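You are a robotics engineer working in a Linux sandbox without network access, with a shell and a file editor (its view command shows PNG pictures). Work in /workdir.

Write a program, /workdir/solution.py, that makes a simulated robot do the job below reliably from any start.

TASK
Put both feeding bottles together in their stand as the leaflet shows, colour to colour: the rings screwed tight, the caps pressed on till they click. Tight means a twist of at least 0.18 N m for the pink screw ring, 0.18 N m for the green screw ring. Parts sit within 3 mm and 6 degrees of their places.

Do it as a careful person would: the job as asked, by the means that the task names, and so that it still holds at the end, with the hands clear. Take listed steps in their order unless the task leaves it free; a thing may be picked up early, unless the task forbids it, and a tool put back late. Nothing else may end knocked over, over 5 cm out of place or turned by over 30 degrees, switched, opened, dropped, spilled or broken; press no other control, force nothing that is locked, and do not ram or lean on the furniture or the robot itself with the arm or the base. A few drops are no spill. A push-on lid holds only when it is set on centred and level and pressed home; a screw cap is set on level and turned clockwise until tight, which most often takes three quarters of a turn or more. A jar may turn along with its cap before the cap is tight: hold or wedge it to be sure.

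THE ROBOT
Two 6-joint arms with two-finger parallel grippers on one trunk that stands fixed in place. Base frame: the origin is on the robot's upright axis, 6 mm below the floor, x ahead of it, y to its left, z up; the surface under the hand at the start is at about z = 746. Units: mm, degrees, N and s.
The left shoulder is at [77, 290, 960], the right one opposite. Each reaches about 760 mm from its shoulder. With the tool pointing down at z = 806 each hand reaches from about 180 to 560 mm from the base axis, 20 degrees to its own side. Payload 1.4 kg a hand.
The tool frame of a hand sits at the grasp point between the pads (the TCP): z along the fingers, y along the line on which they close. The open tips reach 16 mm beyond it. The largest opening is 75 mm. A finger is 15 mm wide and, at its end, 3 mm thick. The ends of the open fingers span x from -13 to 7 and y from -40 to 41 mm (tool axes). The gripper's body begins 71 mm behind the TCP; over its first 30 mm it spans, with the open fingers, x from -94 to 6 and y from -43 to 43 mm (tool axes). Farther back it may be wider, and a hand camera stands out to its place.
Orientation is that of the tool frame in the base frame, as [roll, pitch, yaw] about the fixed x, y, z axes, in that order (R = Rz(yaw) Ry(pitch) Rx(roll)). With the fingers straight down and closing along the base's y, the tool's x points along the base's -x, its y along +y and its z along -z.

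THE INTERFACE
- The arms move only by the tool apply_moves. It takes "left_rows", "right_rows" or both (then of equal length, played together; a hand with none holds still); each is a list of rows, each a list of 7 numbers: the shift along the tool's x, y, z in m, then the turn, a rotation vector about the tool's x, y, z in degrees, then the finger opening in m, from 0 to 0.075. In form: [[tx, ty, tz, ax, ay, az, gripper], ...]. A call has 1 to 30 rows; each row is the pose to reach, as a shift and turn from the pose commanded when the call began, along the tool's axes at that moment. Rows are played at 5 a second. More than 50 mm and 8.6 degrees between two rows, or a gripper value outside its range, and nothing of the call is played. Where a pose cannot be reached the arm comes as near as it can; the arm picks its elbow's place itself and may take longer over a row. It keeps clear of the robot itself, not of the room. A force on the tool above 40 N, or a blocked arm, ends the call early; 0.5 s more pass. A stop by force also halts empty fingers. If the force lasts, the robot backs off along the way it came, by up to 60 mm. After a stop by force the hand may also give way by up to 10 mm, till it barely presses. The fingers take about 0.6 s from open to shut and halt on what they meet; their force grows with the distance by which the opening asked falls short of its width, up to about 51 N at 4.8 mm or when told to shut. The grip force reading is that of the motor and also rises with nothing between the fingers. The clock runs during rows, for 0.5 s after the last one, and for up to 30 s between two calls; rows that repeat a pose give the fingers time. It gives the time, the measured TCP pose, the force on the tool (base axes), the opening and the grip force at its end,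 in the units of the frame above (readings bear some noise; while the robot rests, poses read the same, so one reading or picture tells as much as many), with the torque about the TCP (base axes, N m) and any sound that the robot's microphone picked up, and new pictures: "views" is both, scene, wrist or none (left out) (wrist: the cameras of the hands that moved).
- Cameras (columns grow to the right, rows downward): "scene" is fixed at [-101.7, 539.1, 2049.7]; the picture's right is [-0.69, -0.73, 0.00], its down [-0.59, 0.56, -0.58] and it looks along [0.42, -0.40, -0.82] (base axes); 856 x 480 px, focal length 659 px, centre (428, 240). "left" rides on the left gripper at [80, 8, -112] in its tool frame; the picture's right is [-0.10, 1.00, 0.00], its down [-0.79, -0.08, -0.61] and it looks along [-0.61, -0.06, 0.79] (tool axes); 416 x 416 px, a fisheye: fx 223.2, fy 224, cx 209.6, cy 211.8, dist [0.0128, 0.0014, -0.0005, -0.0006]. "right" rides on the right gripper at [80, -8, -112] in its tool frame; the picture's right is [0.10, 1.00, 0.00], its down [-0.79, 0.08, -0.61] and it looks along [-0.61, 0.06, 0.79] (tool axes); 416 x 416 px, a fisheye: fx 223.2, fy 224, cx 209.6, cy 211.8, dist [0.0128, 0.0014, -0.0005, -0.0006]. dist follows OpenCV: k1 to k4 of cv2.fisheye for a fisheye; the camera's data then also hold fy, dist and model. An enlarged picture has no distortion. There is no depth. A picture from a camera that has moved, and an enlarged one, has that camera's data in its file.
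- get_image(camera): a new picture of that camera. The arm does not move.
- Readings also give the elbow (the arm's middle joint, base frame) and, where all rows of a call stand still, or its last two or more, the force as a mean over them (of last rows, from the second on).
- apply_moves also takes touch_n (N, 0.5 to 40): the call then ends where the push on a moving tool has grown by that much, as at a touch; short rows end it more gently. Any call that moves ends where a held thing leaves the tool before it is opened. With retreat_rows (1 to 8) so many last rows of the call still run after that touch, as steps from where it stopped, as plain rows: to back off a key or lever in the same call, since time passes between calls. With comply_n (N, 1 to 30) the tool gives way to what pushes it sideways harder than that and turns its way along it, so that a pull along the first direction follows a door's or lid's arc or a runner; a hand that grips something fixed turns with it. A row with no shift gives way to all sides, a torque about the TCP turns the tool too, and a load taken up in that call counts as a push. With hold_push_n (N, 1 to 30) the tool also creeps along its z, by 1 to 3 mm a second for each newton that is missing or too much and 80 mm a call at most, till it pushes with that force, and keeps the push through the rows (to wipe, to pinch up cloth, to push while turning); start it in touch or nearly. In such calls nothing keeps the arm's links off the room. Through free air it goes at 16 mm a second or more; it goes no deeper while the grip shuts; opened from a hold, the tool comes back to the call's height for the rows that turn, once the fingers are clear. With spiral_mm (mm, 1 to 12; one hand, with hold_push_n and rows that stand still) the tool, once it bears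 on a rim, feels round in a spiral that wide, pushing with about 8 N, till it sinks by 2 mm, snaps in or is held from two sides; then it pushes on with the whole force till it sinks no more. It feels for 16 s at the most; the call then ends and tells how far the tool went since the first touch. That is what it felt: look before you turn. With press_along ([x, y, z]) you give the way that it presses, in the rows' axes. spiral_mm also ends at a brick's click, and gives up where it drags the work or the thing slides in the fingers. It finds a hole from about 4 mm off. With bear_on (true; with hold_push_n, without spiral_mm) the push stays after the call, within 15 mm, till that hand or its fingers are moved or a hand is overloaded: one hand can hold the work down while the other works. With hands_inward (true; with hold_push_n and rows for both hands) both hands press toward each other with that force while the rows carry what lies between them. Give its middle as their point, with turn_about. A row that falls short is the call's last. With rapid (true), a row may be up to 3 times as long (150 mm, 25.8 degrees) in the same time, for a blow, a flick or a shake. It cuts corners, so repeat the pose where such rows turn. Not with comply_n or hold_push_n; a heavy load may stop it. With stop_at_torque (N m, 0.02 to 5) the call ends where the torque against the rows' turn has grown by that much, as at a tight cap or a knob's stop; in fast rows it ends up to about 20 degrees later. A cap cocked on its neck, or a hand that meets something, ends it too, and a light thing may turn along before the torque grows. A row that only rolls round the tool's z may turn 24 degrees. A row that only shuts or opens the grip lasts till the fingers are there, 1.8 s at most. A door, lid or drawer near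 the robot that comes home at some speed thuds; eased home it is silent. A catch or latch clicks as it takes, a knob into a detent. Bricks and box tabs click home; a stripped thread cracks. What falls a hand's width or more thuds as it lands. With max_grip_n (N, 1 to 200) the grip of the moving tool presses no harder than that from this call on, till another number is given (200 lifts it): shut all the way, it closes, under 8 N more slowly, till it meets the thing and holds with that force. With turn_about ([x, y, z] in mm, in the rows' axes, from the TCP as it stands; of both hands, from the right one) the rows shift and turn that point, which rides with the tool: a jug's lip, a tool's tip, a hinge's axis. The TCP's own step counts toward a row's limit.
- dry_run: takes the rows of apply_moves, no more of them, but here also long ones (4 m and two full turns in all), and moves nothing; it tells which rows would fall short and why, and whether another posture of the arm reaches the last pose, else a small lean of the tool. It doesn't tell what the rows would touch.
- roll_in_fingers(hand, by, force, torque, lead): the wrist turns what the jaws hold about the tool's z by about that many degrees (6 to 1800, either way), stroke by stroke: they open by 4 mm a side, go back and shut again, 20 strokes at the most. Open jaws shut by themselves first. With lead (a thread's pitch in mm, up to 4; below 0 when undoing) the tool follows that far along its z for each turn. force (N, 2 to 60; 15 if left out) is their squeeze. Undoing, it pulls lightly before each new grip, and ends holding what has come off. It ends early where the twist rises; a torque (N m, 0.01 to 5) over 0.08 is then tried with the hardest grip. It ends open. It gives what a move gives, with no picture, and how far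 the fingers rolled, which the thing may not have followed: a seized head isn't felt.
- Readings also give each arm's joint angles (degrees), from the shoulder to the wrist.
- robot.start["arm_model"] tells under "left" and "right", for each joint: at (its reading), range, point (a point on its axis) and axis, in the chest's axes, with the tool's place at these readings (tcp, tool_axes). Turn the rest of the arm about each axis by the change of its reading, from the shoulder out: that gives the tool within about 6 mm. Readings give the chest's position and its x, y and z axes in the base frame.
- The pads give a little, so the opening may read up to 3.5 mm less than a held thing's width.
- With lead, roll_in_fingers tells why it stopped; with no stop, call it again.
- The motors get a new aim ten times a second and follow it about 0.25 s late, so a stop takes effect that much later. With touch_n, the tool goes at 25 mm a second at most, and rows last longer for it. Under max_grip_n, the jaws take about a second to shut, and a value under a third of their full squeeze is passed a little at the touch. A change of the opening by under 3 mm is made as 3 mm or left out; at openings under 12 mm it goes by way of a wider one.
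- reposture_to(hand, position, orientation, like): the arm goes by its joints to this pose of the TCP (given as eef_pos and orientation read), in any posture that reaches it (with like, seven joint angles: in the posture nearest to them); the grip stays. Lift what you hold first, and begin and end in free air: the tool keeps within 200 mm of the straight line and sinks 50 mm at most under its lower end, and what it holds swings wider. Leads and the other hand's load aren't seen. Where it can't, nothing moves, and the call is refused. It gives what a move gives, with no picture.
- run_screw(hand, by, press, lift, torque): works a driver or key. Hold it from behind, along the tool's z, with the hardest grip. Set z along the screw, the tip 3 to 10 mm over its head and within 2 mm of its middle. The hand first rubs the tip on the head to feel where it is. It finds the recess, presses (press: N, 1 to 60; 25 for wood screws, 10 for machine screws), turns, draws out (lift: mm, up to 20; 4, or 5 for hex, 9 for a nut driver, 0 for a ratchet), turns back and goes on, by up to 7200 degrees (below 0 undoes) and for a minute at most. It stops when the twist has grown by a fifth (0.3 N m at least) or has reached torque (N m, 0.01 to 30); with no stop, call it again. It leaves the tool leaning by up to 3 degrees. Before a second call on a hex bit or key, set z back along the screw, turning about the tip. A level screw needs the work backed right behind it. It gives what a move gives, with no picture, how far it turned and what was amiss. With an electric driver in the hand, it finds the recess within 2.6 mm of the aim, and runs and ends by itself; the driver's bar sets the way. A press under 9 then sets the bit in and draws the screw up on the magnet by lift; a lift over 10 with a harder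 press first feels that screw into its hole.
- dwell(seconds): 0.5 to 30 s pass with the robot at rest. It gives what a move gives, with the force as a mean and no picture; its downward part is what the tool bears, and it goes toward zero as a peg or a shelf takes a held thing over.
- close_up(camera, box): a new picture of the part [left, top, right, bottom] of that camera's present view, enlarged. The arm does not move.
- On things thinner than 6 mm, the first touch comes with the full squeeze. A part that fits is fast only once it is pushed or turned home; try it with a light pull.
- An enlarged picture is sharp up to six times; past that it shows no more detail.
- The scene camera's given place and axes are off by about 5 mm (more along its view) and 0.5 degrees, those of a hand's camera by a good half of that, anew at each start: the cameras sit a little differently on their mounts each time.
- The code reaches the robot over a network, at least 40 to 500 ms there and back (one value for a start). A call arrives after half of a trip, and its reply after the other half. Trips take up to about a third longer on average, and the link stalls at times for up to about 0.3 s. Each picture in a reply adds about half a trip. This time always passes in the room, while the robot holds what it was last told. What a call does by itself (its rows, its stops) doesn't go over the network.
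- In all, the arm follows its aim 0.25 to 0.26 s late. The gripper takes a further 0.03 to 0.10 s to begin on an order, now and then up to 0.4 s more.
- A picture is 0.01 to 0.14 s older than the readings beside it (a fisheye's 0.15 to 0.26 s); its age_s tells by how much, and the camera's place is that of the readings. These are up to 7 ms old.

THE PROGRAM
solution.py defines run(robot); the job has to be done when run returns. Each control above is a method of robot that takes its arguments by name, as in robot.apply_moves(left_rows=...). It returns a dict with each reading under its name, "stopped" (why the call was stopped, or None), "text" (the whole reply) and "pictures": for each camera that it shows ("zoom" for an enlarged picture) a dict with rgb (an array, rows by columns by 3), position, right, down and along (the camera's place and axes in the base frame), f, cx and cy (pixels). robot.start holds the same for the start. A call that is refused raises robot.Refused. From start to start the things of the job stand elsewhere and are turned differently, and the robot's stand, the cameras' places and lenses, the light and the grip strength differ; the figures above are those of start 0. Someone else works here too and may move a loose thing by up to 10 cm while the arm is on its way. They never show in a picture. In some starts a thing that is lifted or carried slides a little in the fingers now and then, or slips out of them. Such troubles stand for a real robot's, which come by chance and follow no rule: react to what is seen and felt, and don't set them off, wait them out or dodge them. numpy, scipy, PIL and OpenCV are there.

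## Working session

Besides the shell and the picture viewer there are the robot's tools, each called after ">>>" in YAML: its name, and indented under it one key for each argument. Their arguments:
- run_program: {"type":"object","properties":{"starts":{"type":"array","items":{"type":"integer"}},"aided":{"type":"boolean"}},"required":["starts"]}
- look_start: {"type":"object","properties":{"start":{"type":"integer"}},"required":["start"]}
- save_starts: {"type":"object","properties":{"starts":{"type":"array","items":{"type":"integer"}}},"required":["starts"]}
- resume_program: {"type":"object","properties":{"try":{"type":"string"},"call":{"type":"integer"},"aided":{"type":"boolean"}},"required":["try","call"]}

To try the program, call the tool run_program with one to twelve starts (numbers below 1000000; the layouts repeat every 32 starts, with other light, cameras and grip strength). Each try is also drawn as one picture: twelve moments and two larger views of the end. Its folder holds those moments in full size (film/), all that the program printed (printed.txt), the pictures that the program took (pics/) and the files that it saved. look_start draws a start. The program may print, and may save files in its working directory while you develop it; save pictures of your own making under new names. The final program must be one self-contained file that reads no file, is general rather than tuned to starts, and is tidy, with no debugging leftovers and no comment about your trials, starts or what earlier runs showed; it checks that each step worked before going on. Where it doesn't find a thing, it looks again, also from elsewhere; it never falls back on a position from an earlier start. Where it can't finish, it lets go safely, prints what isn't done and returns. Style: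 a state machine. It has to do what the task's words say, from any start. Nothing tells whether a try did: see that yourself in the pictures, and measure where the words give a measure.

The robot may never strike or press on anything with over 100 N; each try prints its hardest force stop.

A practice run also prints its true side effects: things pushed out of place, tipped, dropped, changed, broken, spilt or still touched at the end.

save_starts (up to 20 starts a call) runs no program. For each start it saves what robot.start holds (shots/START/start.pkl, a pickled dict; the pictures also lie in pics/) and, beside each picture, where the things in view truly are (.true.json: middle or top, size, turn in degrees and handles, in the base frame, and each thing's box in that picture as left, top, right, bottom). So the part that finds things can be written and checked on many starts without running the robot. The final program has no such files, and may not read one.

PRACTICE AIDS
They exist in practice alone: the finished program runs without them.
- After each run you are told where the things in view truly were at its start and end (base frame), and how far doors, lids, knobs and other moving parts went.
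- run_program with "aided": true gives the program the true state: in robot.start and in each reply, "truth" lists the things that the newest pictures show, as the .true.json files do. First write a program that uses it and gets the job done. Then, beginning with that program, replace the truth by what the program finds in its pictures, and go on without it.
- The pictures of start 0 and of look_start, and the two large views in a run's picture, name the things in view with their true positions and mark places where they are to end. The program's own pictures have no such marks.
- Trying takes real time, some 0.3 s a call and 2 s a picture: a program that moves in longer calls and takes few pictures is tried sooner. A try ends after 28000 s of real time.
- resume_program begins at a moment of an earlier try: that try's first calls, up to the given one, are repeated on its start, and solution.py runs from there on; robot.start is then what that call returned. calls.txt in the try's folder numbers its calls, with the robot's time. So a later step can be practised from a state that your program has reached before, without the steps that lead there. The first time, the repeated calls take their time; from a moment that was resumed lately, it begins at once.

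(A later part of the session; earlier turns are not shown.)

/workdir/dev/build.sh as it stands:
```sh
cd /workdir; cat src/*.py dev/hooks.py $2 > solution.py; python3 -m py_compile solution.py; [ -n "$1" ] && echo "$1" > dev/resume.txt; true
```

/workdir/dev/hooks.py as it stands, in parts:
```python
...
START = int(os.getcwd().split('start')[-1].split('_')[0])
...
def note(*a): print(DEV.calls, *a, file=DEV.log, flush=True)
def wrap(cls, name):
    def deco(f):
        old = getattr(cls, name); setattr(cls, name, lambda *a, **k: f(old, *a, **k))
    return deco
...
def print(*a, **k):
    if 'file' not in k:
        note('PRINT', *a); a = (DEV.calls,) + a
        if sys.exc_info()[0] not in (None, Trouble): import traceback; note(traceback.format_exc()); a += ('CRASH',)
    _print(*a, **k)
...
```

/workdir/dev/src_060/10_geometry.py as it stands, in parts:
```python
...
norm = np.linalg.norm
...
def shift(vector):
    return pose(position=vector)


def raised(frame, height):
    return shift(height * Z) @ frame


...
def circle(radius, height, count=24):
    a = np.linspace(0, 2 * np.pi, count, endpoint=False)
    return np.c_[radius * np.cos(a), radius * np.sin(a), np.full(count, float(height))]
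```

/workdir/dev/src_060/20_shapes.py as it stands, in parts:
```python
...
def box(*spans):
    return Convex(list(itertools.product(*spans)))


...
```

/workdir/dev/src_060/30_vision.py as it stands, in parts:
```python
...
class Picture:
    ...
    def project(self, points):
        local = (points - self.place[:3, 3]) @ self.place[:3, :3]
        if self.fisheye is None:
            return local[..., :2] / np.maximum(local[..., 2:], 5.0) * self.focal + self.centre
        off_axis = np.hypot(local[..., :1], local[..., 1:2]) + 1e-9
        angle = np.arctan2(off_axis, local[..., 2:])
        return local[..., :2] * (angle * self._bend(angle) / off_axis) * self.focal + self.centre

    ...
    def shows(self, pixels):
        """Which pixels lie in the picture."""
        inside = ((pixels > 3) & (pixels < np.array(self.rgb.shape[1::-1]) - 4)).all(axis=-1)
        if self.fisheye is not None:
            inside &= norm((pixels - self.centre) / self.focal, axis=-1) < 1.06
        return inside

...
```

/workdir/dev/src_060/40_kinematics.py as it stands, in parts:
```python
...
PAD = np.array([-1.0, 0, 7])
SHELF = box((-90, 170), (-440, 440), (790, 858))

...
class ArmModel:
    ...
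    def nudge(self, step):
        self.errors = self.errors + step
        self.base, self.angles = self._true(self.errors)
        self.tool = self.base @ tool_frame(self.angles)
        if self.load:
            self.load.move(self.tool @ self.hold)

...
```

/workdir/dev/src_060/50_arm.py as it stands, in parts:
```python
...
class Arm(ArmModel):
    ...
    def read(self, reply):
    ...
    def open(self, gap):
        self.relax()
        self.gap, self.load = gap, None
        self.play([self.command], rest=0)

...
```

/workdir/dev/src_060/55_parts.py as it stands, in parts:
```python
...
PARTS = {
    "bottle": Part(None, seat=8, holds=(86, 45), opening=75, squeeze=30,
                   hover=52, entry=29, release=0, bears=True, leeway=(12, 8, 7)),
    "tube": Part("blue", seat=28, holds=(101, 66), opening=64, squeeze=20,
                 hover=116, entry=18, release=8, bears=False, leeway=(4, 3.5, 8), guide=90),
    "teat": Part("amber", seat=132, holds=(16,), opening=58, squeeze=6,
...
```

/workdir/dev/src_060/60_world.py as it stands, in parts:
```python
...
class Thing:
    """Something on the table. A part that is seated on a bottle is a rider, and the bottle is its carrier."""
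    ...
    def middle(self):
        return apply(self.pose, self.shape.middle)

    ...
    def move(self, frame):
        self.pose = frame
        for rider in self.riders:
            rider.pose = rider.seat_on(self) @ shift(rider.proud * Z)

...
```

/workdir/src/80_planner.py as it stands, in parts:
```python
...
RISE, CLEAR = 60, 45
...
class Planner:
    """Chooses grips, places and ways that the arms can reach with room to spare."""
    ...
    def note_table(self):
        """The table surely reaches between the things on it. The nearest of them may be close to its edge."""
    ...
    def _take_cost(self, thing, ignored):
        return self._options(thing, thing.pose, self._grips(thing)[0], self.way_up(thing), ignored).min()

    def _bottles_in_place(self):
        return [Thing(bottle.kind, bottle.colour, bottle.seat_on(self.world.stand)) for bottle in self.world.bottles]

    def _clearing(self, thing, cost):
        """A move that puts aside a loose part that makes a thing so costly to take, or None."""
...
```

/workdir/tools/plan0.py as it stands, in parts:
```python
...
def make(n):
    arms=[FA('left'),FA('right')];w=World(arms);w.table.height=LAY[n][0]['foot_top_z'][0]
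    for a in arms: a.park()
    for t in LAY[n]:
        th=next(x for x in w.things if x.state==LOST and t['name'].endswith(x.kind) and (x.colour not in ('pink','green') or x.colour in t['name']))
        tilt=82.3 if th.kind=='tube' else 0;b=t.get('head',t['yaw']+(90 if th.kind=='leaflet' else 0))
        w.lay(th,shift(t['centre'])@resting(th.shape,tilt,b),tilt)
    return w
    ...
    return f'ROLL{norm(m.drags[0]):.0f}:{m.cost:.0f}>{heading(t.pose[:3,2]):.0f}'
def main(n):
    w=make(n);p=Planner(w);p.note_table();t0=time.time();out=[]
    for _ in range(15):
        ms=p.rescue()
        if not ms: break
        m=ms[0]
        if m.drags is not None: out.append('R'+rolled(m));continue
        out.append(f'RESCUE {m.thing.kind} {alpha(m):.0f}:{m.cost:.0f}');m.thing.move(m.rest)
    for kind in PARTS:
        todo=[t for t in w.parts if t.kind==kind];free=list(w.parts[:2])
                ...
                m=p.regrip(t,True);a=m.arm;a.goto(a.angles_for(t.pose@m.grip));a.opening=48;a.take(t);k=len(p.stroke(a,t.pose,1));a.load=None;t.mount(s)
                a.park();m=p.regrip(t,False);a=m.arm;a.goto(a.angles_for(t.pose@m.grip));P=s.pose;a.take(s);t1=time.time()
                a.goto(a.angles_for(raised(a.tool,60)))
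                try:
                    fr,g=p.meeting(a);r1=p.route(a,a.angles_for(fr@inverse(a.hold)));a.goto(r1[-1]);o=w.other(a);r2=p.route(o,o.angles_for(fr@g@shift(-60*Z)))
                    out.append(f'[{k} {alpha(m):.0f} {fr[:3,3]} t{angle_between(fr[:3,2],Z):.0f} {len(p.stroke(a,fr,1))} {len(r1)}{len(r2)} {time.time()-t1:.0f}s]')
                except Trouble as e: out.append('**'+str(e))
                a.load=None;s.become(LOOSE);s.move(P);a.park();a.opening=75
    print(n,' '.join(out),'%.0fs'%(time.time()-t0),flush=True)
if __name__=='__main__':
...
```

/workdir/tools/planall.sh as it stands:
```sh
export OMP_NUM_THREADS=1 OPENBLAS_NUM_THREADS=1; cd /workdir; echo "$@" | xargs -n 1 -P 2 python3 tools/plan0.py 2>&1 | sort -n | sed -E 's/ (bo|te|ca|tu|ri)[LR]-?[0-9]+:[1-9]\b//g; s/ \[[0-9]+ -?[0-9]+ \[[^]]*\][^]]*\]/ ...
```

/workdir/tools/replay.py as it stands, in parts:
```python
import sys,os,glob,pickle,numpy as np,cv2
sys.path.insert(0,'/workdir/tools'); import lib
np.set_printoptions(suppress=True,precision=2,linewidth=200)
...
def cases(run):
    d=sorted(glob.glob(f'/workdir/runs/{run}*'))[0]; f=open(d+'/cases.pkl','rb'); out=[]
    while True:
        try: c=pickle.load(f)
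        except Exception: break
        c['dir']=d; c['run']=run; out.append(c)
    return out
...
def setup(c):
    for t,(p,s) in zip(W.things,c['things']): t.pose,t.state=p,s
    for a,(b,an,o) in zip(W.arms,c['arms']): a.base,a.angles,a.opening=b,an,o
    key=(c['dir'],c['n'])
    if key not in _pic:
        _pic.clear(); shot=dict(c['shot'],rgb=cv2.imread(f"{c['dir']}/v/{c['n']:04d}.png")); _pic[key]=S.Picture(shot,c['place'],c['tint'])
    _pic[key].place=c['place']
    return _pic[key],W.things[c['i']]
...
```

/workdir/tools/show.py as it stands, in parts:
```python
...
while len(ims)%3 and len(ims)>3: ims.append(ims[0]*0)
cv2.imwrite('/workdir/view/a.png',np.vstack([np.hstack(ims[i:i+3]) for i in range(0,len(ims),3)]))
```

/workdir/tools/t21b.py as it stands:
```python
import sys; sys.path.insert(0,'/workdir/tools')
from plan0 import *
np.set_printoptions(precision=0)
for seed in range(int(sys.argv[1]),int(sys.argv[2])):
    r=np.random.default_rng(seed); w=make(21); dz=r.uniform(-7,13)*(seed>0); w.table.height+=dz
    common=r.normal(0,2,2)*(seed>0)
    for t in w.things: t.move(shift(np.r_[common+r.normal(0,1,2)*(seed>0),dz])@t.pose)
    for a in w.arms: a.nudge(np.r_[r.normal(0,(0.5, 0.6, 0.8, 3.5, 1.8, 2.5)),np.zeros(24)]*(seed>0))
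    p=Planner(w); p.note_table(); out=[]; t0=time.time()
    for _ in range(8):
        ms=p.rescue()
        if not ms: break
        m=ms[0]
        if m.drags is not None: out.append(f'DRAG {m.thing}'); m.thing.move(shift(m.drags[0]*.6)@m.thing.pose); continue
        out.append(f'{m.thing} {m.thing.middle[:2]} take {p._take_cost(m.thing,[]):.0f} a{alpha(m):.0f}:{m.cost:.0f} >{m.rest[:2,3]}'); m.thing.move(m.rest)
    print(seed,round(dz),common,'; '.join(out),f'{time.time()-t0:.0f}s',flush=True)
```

```bash
cd /workdir && sed -n '/^class Picture/,/^class Fit/p' src/30_vision.py | head -75; cat > tools/shelf.py <<'E'
import sys; sys.path.insert(0,'/workdir/tools')
from replay import *
out=[]
for run in sys.argv[1:]:
    seen=set()
    for c in reversed(cases(run)):
        if c['n'] in seen or 'dist' not in c['shot'] or c['n']<45: continue
        seen.add(c['n']); eye=c['place'][:3,3]
        p,t=setup(c)
        pts=np.array([[170,y,858.] for y in np.arange(-400,400,20.)])
        ok=p.shows(p.project(pts)) if True else 0
        d=np.linalg.norm(pts-eye,axis=1)
        if ok.sum()>5 and d[ok].min()<170: out.append((d[ok].min(),run,c))
out.sort(key=lambda e:e[0]); T=[]
for d,run,c in out[:6]:
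    p,t=setup(c); k=1.55; im=cv2.resize(np.uint8(np.clip(p.rgb[...,::-1]*1.5,0,255)),None,fx=k,fy=k)
    for x,z,col in ((170,858,(0,0,255)),(170,790,(0,255,0))):
        pts=np.array([[x,y,z] for y in np.arange(-440,441,12.)]); px=p.project(pts)
        for u in px[p.shows(px)]: cv2.circle(im,tuple(np.int32((u+.5)*k)),1,col,-1)
    cv2.putText(im,f"{run}/{c['n']} {c['place'][:3,3].round()}",(4,20),0,.55,(255,255,0),2); T.append(im)
while len(T)%3: T.append(T[0]*0)
cv2.imwrite('/workdir/view/a.png',np.vstack([np.hstack(T[i:i+3]) for i in range(0,len(T),3)]))
E
python3 tools/shelf.py 047_start21 052_start309
```

```text
class Picture:
    """A picture with its lens and the pose of its camera (x right, y down, z along the view)."""

    def __init__(self, shot, place, table_tint):
        self.rgb = np.float32(shot["rgb"])
        self.focal = np.array([shot["f"], shot.get("fy", shot["f"])])
        self.centre = np.array([shot["cx"], shot["cy"]]) - 0.5
        self.fisheye = shot.get("dist")
        self.place, self.table_tint = place, table_tint
        self._colours = {}

    @cached_property
    def _cells(self):
        scaled = (tints_of(self.rgb) - self.table_tint + TINT_RANGE) / (2 * TINT_RANGE) * (TINT_CELLS - 1)
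        return np.clip(scaled + 0.5, 0, TINT_CELLS - 1).astype(int)

    def colour(self, name):
        """How surely each pixel has that colour."""
        if name not in self._colours:
            self._colours[name] = COLOUR_TABLES[name][self._cells[..., 0], self._cells[..., 1]]
        return self._colours[name]

    def _bend(self, angle):
        k1, k2, k3, k4 = self.fisheye
        square = np.minimum(angle * angle, 2.5)
        return 1 + square * (k1 + square * (k2 + square * (k3 + square * k4)))

    def project(self, points):
        local = (points - self.place[:3, 3]) @ self.place[:3, :3]
        if self.fisheye is None:
            return local[..., :2] / np.maximum(local[..., 2:], 5.0) * self.focal + self.centre
        off_axis = np.hypot(local[..., :1], local[..., 1:2]) + 1e-9
        angle = np.arctan2(off_axis, local[..., 2:])
        return local[..., :2] * (angle * self._bend(angle) / off_axis) * self.focal + self.centre

    def rays(self, pixels):
        flat = (pixels - self.centre) / self.focal
        radius = norm(flat, axis=-1, keepdims=True) + 1e-9
        angle = np.arctan(radius) if self.fisheye is None else radius / self._bend(radius / self._bend(radius))
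        return np.concatenate([flat / radius * np.sin(angle), np.cos(angle)], axis=-1) @ self.place[:3, :3].T

    def on_level(self, pixels, height):
        """Where the rays through these pixels meet a level plane."""
        rays = self.rays(pixels)
        return self.place[:3, 3] + rays * (height - self.place[2, 3]) / np.minimum(rays[..., 2:], -1e-3)

    def scale(self, point):
        """Pixels per mm near a point."""
        local = (point - self.place[:3, 3]) @ self.place[:3, :3]
        return self.focal[0] / max(local[2] if self.fisheye is None else norm(local), 20)

    def shows(self, pixels):
        """Which pixels lie in the picture."""
        inside = ((pixels > 3) & (pixels < np.array(self.rgb.shape[1::-1]) - 4)).all(axis=-1)
        if self.fisheye is not None:
            inside &= norm((pixels - self.centre) / self.focal, axis=-1) < 1.06
        return inside

    def cover(self, pieces):
        """A mask of the pixels that these convex pieces cover."""
        mask = np.zeros(self.rgb.shape[:2], np.uint8)
        if ((pieces - self.place[:3, 3]) @ self.place[:3, 2]).min() > 5:
            for piece in np.int32(np.clip(self.project(pieces), -8000, 8000) * 4):
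                cv2.fillConvexPoly(mask, cv2.convexHull(piece), 1, shift=2)
        return mask


# ---------------------------------------------------------------- fitting a shape to a picture

# What an edge counts for that shows, but not by the part's colour.
UNCOLOURED = 0.7


@dataclass
class Fit:
```

View /workdir/view/a.png

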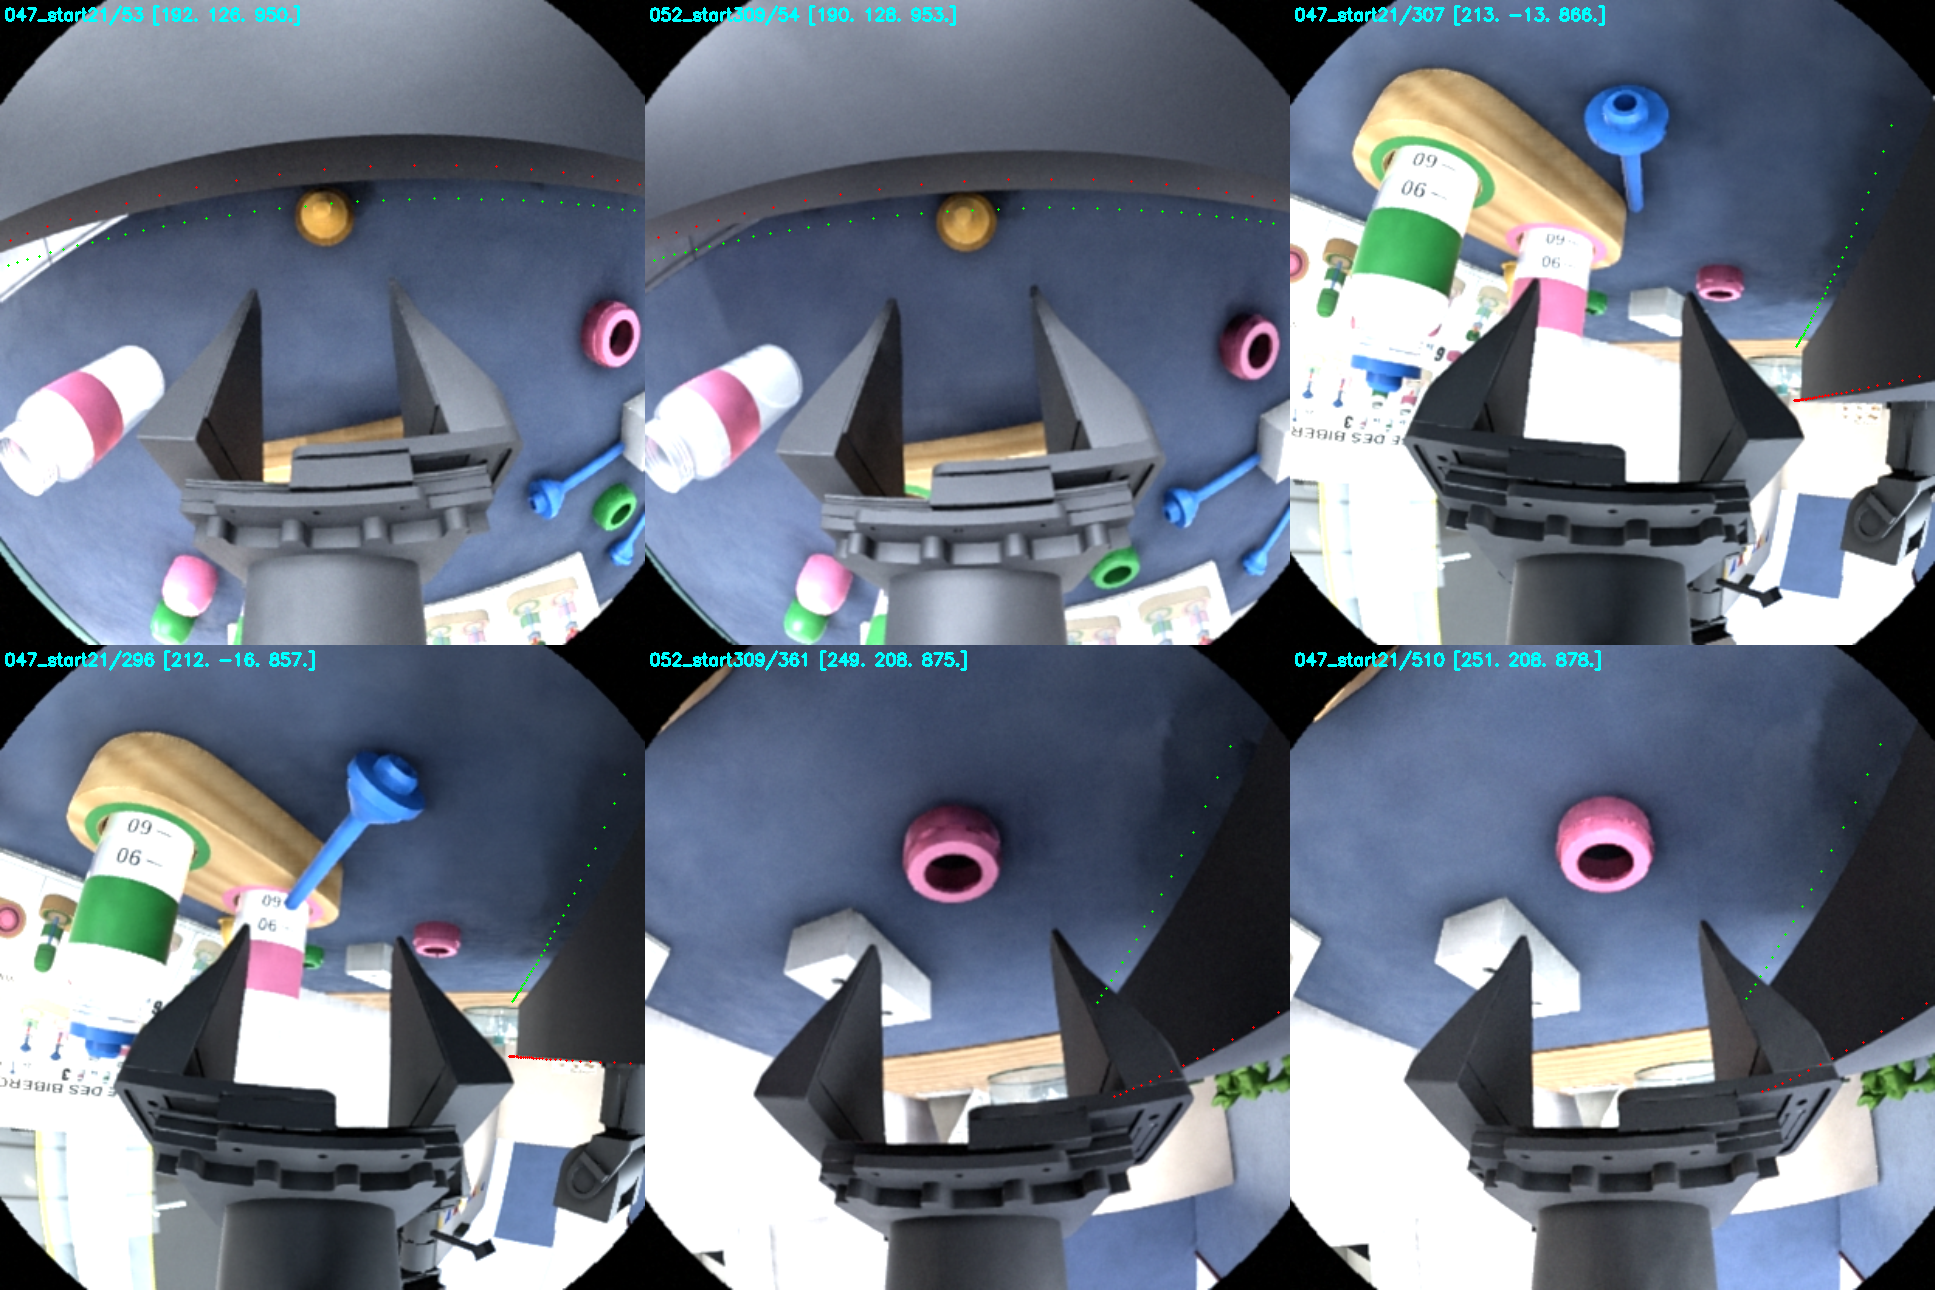

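```bash
cd /workdir && grep -h "^[0-9]* table" runs/047_start21/log.txt runs/052_start309/log.txt runs/058_start405/log.txt; grep -h "saw . amber teat" runs/047_start21/log.txt runs/052_start309/log.txt | grep "\[1[67]" | head -12; cat > tools/t21c.py <<'E'
import sys; sys.path.insert(0,'/workdir/tools')
from plan0 import *
import sol
np.set_printoptions(precision=0)
for seed in (5,13,6):
    r=np.random.default_rng(seed); w=make(21); dz=r.uniform(-7,13)*(seed>0); w.table.height+=dz
    common=r.normal(0,2,2)*(seed>0)
    for t in w.things: t.move(shift(np.r_[common+r.normal(0,1,2)*(seed>0),dz])@t.pose)
    for a in w.arms: a.nudge(np.r_[r.normal(0,(0.5, 0.6, 0.8, 3.5, 1.8, 2.5)),np.zeros(24)]*(seed>0))
    p=Planner(w); p.note_table()
    t=min((x for x in w.parts if x.kind=='teat'),key=lambda x:x.middle[0]); ring=[x for x in w.parts if x.kind=='ring' and x.colour=='green'][0]
    b=p._bottles_in_place(); w.foreseen=b+[Thing("teat", "amber", raised(x.pose, PARTS["teat"].seat)) for x in b]
    for edge in (170,167,164):
        sol.SHELF=box((-90, edge), (-440, 440), (790, 858))
        print(seed,t.middle,edge,'now %.0f later %.0f | no ring: now %.0f later %.0f | ring now %.0f later %.0f'%(p._take_cost(t,w.foreseen),p._take_cost(t,w.bottles),p._take_cost(t,[ring]+w.foreseen),p._take_cost(t,[ring]+w.bottles),p._take_cost(ring,w.foreseen),p._take_cost(ring,w.bottles)))
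E
OMP_NUM_THREADS=1 python3 tools/t21c.py; grep -l -iE "robot itself|own body|keeps clear|too near" runs/*/log.txt | head; grep -h -iE "robot itself|own body|keeps clear|too near" runs/*/log.txt | cut -c1-260 | head -5
```

```text
696 table 732.2
534 table 735.7
365 table 749.6
30    saw r amber teat 1.00 0.57 s1 [171.1 117.3 751. ] err [-0.9 -0.7 -1. ] tilt 0/0
54    saw l amber teat 1.00 0.58 s2 [170.1 118.8 752.3] err [-1.9  0.8  0.3] tilt 0/0
30    saw r amber teat 1.00 0.57 s2 [169.8 117.7 756.9] err [-2.2 -0.3  1.9] tilt 0/0
55    saw l amber teat 1.00 0.56 s1 [171.1 118.7 757.1] err [-0.9  0.7  2.1] tilt 0/0
5 [168. 117. 761.] 170 now inf later inf | no ring: now inf later inf | ring now 5 later 14
5 [168. 117. 761.] 167 now inf later inf | no ring: now 13 later inf | ring now 4 later 10
5 [168. 117. 761.] 164 now inf later inf | no ring: now 9 later inf | ring now 4 later 7
13 [164. 122. 762.] 170 now inf later inf | no ring: now inf later inf | ring now 5 later 15
13 [164. 122. 762.] 167 now inf later inf | no ring: now inf later inf | ring now 5 later 12
13 [164. 122. 762.] 164 now inf later inf | no ring: now 14 later inf | ring now 4 later 9
6 [177. 113. 756.] 170 now 13 later 17 | no ring: now 7 later 14 | ring now 5 later 7
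6 [177. 113. 756.] 167 now 11 later 13 | no ring: now 6 later 12 | ring now 4 later 6
6 [177. 113. 756.] 164 now 9 later 10 | no ring: now 5 later 8 | ring now 4 later 5
```

```bash
cd /workdir && sed -i 's/((170,858,(0,0,255)),(170,790,(0,255,0)))/((160,858,(0,0,255)),(160,790,(0,255,0)))/' tools/shelf.py && python3 tools/shelf.py 047_start21 052_start309 && python3 -c "
import cv2; a=cv2.imread('/workdir/view/a.png'); cv2.imwrite('/workdir/view/a.png',a[:470])"; sed -n '/    def play/,/    def get_in_step/p' src/50_arm.py
```

```text
    def play(self, commands, rest=1, **options):
        """Plays joint commands as rows, in as many calls as it takes."""
        steps = []
        for start, end in itertools.pairwise([self.command, *np.clip(commands, LOWEST, HIGHEST)]):
            step = step_between(tool_frame(start), tool_frame(end))
            steps.extend(np.linspace(start, end, int(max(norm(step[:3]) / 45, norm(step[3:]) / 8)) + 2)[1:])
        steps += steps[-1:] * rest
        while steps:
            moves = inverse(tool_frame(self.command)) @ tool_frame(np.array(steps[:30]))
            rows = [np.r_[move[:3, 3] / 1000, turn_of(move), self.gap / 1000].tolist() for move in moves]
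            rows = list(itertools.takewhile(lambda row: norm(row[3:6]) < 165, rows))
            reply = self.body.call("apply_moves", **{f"{self.name}_rows": rows}, **options)
            self.command, steps = steps[len(rows) - 1], steps[len(rows):]
            if reply["stopped"]:
                for arm in self.body.arms:
                    arm.command = arm.readings
                raise Trouble(reply["stopped"])
            if "out of reach" in reply["text"]:
                self.command, self.in_step = self.readings, False
                raise Trouble(f"the {self.name} arm fell short")

    def get_in_step(self):
```

View /workdir/view/a.png

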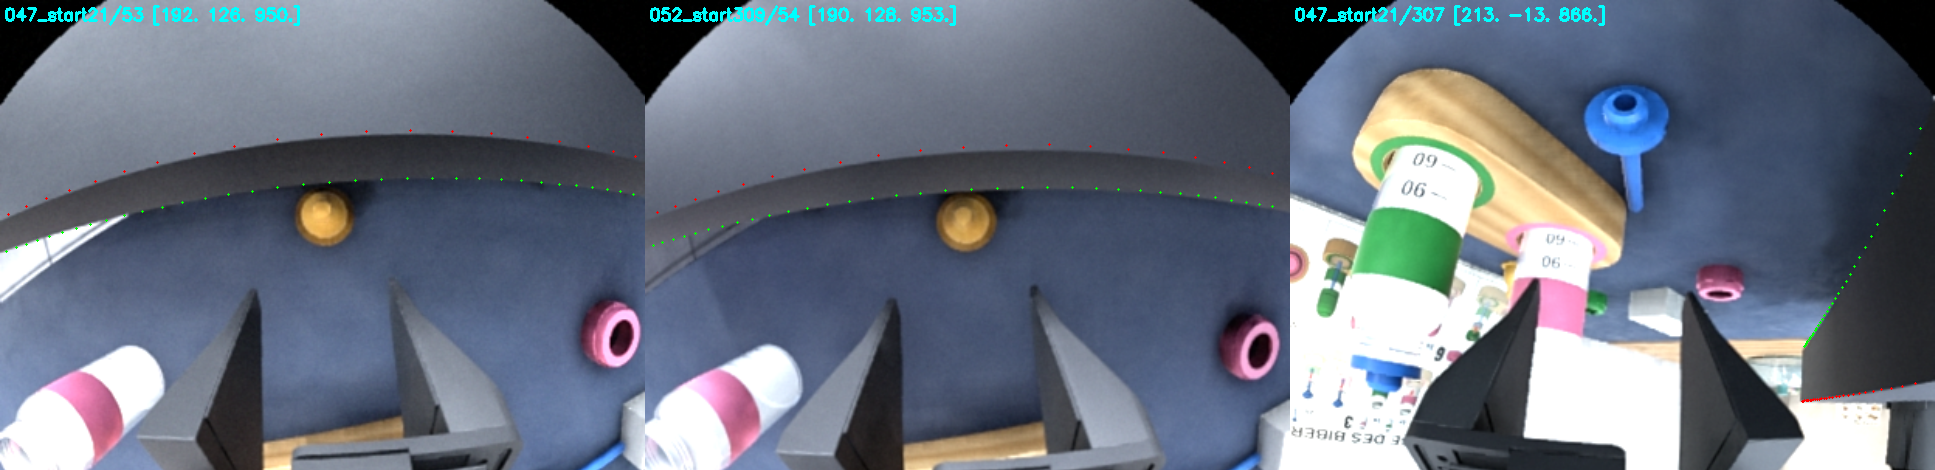

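```bash
cd /workdir && sed -i 's/SHELF = box((-90, 170)/SHELF = box((-90, 165)/' src/40_kinematics.py && sed -i 's/dz=r.uniform(-7,13)/dz=r.uniform(-5,17)/' tools/t21b.py && python3 - <<'E'
p='/workdir/tools/plan0.py'; s=open(p).read()
s=s.replace("def main(n):\n","_cl=Planner._clearing\ndef _clearing(self,thing,cost):\n    m=_cl(self,thing,cost)\n    if m: CLEARED.append(f'CLEAR({m.thing} for {thing} {cost:.0f})')\n    return m\nPlanner._clearing=_clearing;CLEARED=[]\ndef main(n):\n")
s=s.replace("print(n,' '.join(out),","print(n,' '.join(out+CLEARED),")
open(p,'w').write(s)
E
export OMP_NUM_THREADS=1 OPENBLAS_NUM_THREADS=1; python3 tools/t21b.py 0 7 & python3 tools/t21b.py 7 14; wait
```

```text
0 0 [-0.  0.] amber teat [172. 118.] take 12 a-10:19 >[490. 240.] 15s
7 9 [ 1. -1.] amber teat [172. 116.] take 14 a-15:29 >[470. 360.] 15s
8 2 [-3. -3.] amber teat [171. 114.] take 13 a-15:28 >[470. 280.] 15s
1 6 [2. 1.] amber teat [173. 118.] take 13 a-10:19 >[470. 260.] 15s
9 14 [ 0. -3.] amber teat [174. 114.] take 12 a-10:19 >[450. 420.] 15s
2 1 [-1. -1.] amber teat [170. 117.] take 13 a-15:28 >[470. 280.] 16s
10 16 [-1. -2.] green ring [227. 156.] take 4 a-5:16 >[470. 220.]; amber teat [169. 116.] take 9 a-25:26 >[450. 340.] 38s
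3 -3 [-5.  1.] green ring [222. 159.] take 9 a-10:20 >[470. 260.]; amber teat [167. 120.] take 10 a-20:25 >[450. 360.] 46s
11 -2 [3. 2.] amber teat [175. 120.] take 12 a-15:26 >[490. 280.] 15s
12 1 [2. 1.]  2s
4 16 [-0.  3.] amber teat [173. 121.] take 13 a-10:21 >[470. 360.] 15s
13 14 [-6.  2.] green ring [223. 160.] take 4 a-5:17 >[470. 260.]; amber teat [164. 122.] take 16 a-30:33 >[390. 540.] 34s
5 13 [-3. -0.] green ring [225. 158.] take 4 a-5:17 >[470. 260.]; amber teat [168. 117.] take 10 a-25:26 >[450. 340.] 35s
6 7 [ 4. -5.]  3s
```

```bash
cd /workdir && bash tools/planall.sh $(seq 0 31) > /tmp/planall.txt 2>&1; cat /tmp/planall.txt
```

```text
0 RROLL22:75>-111 RROLL25:74>-115 RROLL34:93>-121 RROLL22:110>-124 RROLL21:106>-128 RROLL56:74>-137 RROLL61:37>-146 RROLL60:29>-156 RROLL66:28>-166 RESCUE teat 40:15 tuL-35:14 riR40:10 33s
1 tuL115>:11 riR45:12 22s
2 RROLL66:25>125 tuL-35>:24 riR15>:15 riL40:10 31s
3 RESCUE teat 50:13 tuR-95>:11 tuL115>:13 riR50:10 37s
4 tuL-65>:10 riL45:11 18s
5 tuL95>:9 24s
6 13s
7 tuL85:10 tuL115>:12 26s
8 tuL115>:10 18s
9 tuL-65>:9 tuL105>:11 riR45:12 35s
10 tuL115>:15 riR40:10 19s
11 tuL-85>:9 tuL105>:10 teL15:10 36s
12 RESCUE tube -45:30 26s
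13 riL0:11 19s
14 riR45:13 35s
15 10s
16 8s
17 tuL115>:10 riL45:12 24s
18 tuL105>:9 26s
19 tuL-65>:10 riL15>:13 37s
20 tuL115>:12 tuL125>:30 36s
21 RESCUE teat -10:19 tuL115>:11 riL0:16 51s
22 tuL115>:16 22s
23 tuL95>:11 tuL-95>:12 38s
24 RESCUE ring 50:22 tuR-75>:16 teL20>:7 28s
25 RESCUE tube -35:36 tuL-65>:9 riL50:12 14s
26 tuR125>:25 teR-10>:13 47s
27 tuL-85>:10 tuL115>:13 32s
28 tuL115>:15 riR45:17 18s
29 tuL95>:8 28s
30 11s
31 tuL115>:12 23s
```

```bash
cd /workdir && cat > dev/x_clear.py <<'E'
if START in (213, 245): Planner.CLEARING_COST = 3
@wrap(Planner, '_clearing')
def _(old, self, thing, cost):
    m = old(self, thing, cost)
    if m or cost > 10: note('   CLEARING', thing, round(cost, 1), m and m.thing)
    return m
E
bash dev/build.sh '' dev/x_clear.py; wc -l solution.py
```

```text
2584 solution.py
```

>>> run_program:
  starts: [1077,181,213,245,277]

```text
start 1077: the program ran to its end; ended at 1286 s after 634 calls; force stops 0; side effects: none; picture: runs/062_start1077/film.png
truly, at the start (base frame, mm): beech bottle stand middle [362.0, 121.0, 752.0], turned -81.0 degrees; pink feeding bottle middle [271.0, -34.0, 797.0], turned -79.0 degrees; blue vent tube middle [499.0, 465.0, 746.0], turned 53.0 degrees; amber teat middle [172.0, 118.0, 754.0], turned -90.0 degrees; green feeding bottle middle [489.0, 46.0, 797.0], turned 23.0 degrees; blue vent tube middle [386.0, 328.0, 746.0], turned 16.0 degrees; amber teat middle [343.0, 593.0, 754.0], turned 153.0 degrees; pink screw ring middle [259.0, 330.0, 746.0], turned 134.0 degrees; pink teat cap middle [492.0, -42.0, 759.0], turned -72.0 degrees; green screw ring middle [228.0, 158.0, 746.0], turned 105.0 degrees; green teat cap middle [587.0, -98.0, 759.0], turned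 -84.0 degrees; white draining block middle [341.0, 436.0, 752.0], turned -75.0 degrees; leaflet middle [654.0, 192.0, 866.0], turned -79.0 degrees
truly, at the end (base frame, mm): beech bottle stand middle [361.0, 121.0, 752.0], turned -80.0 degrees; pink feeding bottle middle [352.0, 173.0, 805.0], turned 173.0 degrees; blue vent tube middle [369.0, 71.0, 826.0], turned 39.0 degrees; green feeding bottle middle [370.0, 71.0, 805.0], turned -17.0 degrees; pink screw ring middle [352.0, 173.0, 867.0], turned 90.0 degrees; pink teat cap middle [352.0, 173.0, 897.0], turned -68.0 degrees; green screw ring middle [370.0, 71.0, 867.0], turned -165.0 degrees; green teat cap middle [370.0, 71.0, 897.0], turned -55.0 degrees; white draining block middle [341.0, 437.0, 752.0], turned -75.0 degrees
139 carry: there is no free way for the left arm
205 lower: the amber teat has tipped in the fingers
634 Both bottles are put together in their stand.

start 181: the program ran to its end; ended at 1269 s after 597 calls; force stops 0; side effects: none; picture: runs/062_start181/film.png
truly, at the start (base frame, mm): beech bottle stand middle [362.0, 121.0, 757.0], turned -81.0 degrees; pink feeding bottle middle [271.0, -34.0, 802.0], turned -79.0 degrees; blue vent tube middle [499.0, 465.0, 752.0], turned 53.0 degrees; amber teat middle [172.0, 118.0, 759.0], turned -90.0 degrees; green feeding bottle middle [489.0, 46.0, 802.0], turned 23.0 degrees; blue vent tube middle [386.0, 328.0, 751.0], turned 16.0 degrees; amber teat middle [343.0, 593.0, 759.0], turned 153.0 degrees; pink screw ring middle [259.0, 330.0, 751.0], turned 134.0 degrees; pink teat cap middle [492.0, -42.0, 764.0], turned -72.0 degrees; green screw ring middle [228.0, 158.0, 751.0], turned 105.0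 degrees; green teat cap middle [587.0, -98.0, 764.0], turned -84.0 degrees; white draining block middle [341.0, 436.0, 757.0], turned -75.0 degrees; leaflet middle [654.0, 192.0, 872.0], turned -79.0 degrees
truly, at the end (base frame, mm): beech bottle stand middle [398.0, 46.0, 757.0], turned -81.0 degrees; pink feeding bottle middle [390.0, 98.0, 810.0], turned -61.0 degrees; blue vent tube middle [391.0, 97.0, 831.0], turned 73.0 degrees; amber teat middle [391.0, 97.0, 899.0], turned 140.0 degrees; green feeding bottle middle [406.0, -5.0, 810.0], turned 12.0 degrees; blue vent tube middle [406.0, -6.0, 831.0], turned 110.0 degrees; amber teat middle [406.0, -7.0, 899.0], turned 112.0 degrees; pink screw ring middle [390.0, 98.0, 878.0], turned 98.0 degrees; pink teat cap middle [492.0, -42.0, 764.0], turned -72.0 degrees; green screw ring middle [228.0, 158.0, 751.0], turned 105.0 degrees; green teat cap middle [587.0, -98.0, 764.0], turned -84.0 degrees; white draining block middle [341.0, 437.0, 757.0], turned -75.0 degrees
101 carry: the pink bottle is not in the hand as it should be
106 carry: the pink bottle or its place has shifted
137 pick: the pink bottle is no longer in front of the fingers
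236 pick: the pink bottle is no longer in front of the fingers
361 pick: the pink bottle is no longer in front of the fingers
375 pick: the pink bottle is no longer in front of the fingers
549 carry: the pink ring is not in the hand as it should be
580 carry: the pink ring or its place has shifted
581 carry: the pink ring cannot be put down as it is held
582 carry: the pink ring cannot be put down as it is held
583 carry: the pink ring cannot be put down as it is held
584 carry: the pink ring cannot be put down as it is held
585 carry: the pink ring cannot be put down as it is held
586 carry: the pink ring cannot be put down as it is held
587 carry: the pink ring cannot be put down as it is held
588 carry: the pink ring cannot be put down as it is held
589 carry: the pink ring cannot be put down as it is held
590 carry: the pink ring cannot be put down as it is held
591 carry: the pink ring cannot be put down as it is held
597 Not done: the bottle step of the pink bottle, the ring step of the pink bottle, the ring step of the green bottle, the cap step of the pink bottle, the cap step of the green bottle

start 213: the program ran to its end; ended at 1023 s after 559 calls; force stops 0; side effects: none; picture: runs/062_start213/film.png
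truly, at the start (base frame, mm): beech bottle stand middle [413.0, -73.0, 761.0], turned -81.0 degrees; pink feeding bottle middle [322.0, -228.0, 806.0], turned -79.0 degrees; blue vent tube middle [549.0, 271.0, 755.0], turned 53.0 degrees; amber teat middle [223.0, -76.0, 763.0], turned -90.0 degrees; green feeding bottle middle [539.0, -147.0, 806.0], turned 23.0 degrees; blue vent tube middle [436.0, 135.0, 755.0], turned 16.0 degrees; amber teat middle [393.0, 399.0, 763.0], turned 153.0 degrees; pink screw ring middle [310.0, 136.0, 754.0], turned 134.0 degrees; pink teat cap middle [542.0, -236.0, 768.0], turned -72.0 degrees; green screw ring middle [279.0, -35.0, 754.0], turned 105.0 degrees; green teat cap middle [638.0, -292.0, 768.0], turned -84.0 degrees; white draining block middle [392.0, 243.0, 761.0], turned -75.0 degrees; clear dome cover middle [201.0, 834.0, 792.0], turned -75.0 degrees
truly, at the end (base frame, mm): beech bottle stand middle [411.0, -74.0, 761.0], turned -81.0 degrees; pink feeding bottle middle [402.0, -22.0, 814.0], turned -153.0 degrees; blue vent tube middle [402.0, -23.0, 835.0], turned -62.0 degrees; amber teat middle [420.0, -126.0, 903.0], turned 78.0 degrees; green feeding bottle middle [419.0, -125.0, 814.0], turned 9.0 degrees; blue vent tube middle [420.0, -126.0, 835.0], turned 118.0 degrees; amber teat middle [402.0, -23.0, 903.0], turned 21.0 degrees; pink screw ring middle [402.0, -22.0, 876.0], turned -177.0 degrees; pink teat cap middle [402.0, -22.0, 906.0], turned -32.0 degrees; green screw ring middle [419.0, -125.0, 876.0], turned 175.0 degrees; green teat cap middle [419.0, -125.0, 906.0], turned -42.0 degrees; white draining block middle [392.0, 243.0, 761.0], turned -75.0 degrees; clear dome cover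 middle [201.0, 834.0, 792.0], turned -75.0 degrees
559 Both bottles are put together in their stand.

start 245: the program ran to its end; ended at 1053 s after 547 calls; force stops 0; side effects: none; picture: runs/062_start245/film.png
truly, at the start (base frame, mm): beech bottle stand middle [413.0, -73.0, 762.0], turned -81.0 degrees; pink feeding bottle middle [322.0, -228.0, 807.0], turned -79.0 degrees; blue vent tube middle [549.0, 271.0, 756.0], turned 53.0 degrees; amber teat middle [223.0, -76.0, 764.0], turned -90.0 degrees; green feeding bottle middle [539.0, -147.0, 807.0], turned 23.0 degrees; blue vent tube middle [436.0, 135.0, 756.0], turned 16.0 degrees; amber teat middle [393.0, 399.0, 764.0], turned 153.0 degrees; pink screw ring middle [310.0, 136.0, 755.0], turned 134.0 degrees; pink teat cap middle [542.0, -236.0, 769.0], turned -72.0 degrees; green screw ring middle [279.0, -35.0, 755.0], turned 105.0 degrees; green teat cap middle [638.0, -292.0, 769.0], turned -84.0 degrees; white draining block middle [392.0, 243.0, 762.0], turned -75.0 degrees; leaflet middle [704.0, -1.0, 876.0], turned -79.0 degrees
truly, at the end (base frame, mm): beech bottle stand middle [412.0, -73.0, 762.0], turned -80.0 degrees; pink feeding bottle middle [402.0, -21.0, 815.0], turned -163.0 degrees; blue vent tube middle [402.0, -21.0, 836.0], turned -107.0 degrees; green feeding bottle middle [420.0, -124.0, 815.0], turned -127.0 degrees; blue vent tube middle [421.0, -124.0, 836.0], turned -17.0 degrees; amber teat middle [402.0, -21.0, 904.0], turned 5.0 degrees; pink screw ring middle [402.0, -21.0, 877.0], turned 173.0 degrees; pink teat cap middle [402.0, -21.0, 907.0], turned -33.0 degrees; green screw ring middle [420.0, -124.0, 877.0], turned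 38.0 degrees; green teat cap middle [420.0, -124.0, 907.0], turned -45.0 degrees; white draining block middle [392.0, 243.0, 762.0], turned -75.0 degrees; clear dome cover middle [201.0, 834.0, 793.0], turned -75.0 degrees
215 check: the amber teat does not sit in its place
547 Both bottles are put together in their stand.

start 277: the program ran to its end; ended at 1157 s after 553 calls; force stops 0; side effects: none; picture: runs/062_start277/film.png
truly, at the start (base frame, mm): beech bottle stand middle [413.0, -73.0, 762.0], turned -81.0 degrees; pink feeding bottle middle [322.0, -228.0, 807.0], turned -79.0 degrees; blue vent tube middle [549.0, 271.0, 756.0], turned 53.0 degrees; amber teat middle [223.0, -76.0, 764.0], turned -90.0 degrees; green feeding bottle middle [539.0, -147.0, 807.0], turned 23.0 degrees; blue vent tube middle [436.0, 135.0, 756.0], turned 16.0 degrees; amber teat middle [393.0, 399.0, 764.0], turned 153.0 degrees; pink screw ring middle [310.0, 136.0, 756.0], turned 134.0 degrees; pink teat cap middle [542.0, -236.0, 769.0], turned -72.0 degrees; green screw ring middle [279.0, -35.0, 756.0], turned 105.0 degrees; green teat cap middle [638.0, -292.0, 769.0], turned -84.0 degrees; white draining block middle [392.0, 243.0, 762.0], turned -75.0 degrees; clear dome cover middle [201.0, 834.0, 793.0], turned -75.0 degrees; leaflet middle [704.0, -1.0, 876.0], turned -79.0 degrees
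truly, at the end (base frame, mm): beech bottle stand middle [411.0, -73.0, 762.0], turned -82.0 degrees; pink feeding bottle middle [402.0, -22.0, 815.0], turned 173.0 degrees; blue vent tube middle [402.0, -22.0, 836.0], turned -134.0 degrees; green feeding bottle middle [417.0, -124.0, 815.0], turned 20.0 degrees; blue vent tube middle [417.0, -125.0, 836.0], turned 131.0 degrees; amber teat middle [402.0, -21.0, 904.0], turned -15.0 degrees; pink screw ring middle [402.0, -22.0, 877.0], turned 151.0 degrees; pink teat cap middle [402.0, -22.0, 907.0], turned -34.0 degrees; green screw ring middle [417.0, -124.0, 877.0], turned -171.0 degrees; green teat cap middle [417.0, -124.0, 907.0], turned -46.0 degrees; white draining block middle [392.0, 243.0, 762.0], turned -75.0 degrees; clear dome cover middle [201.0, 834.0, 793.0], turned -75.0 degrees
553 Both bottles are put together in their stand.
```

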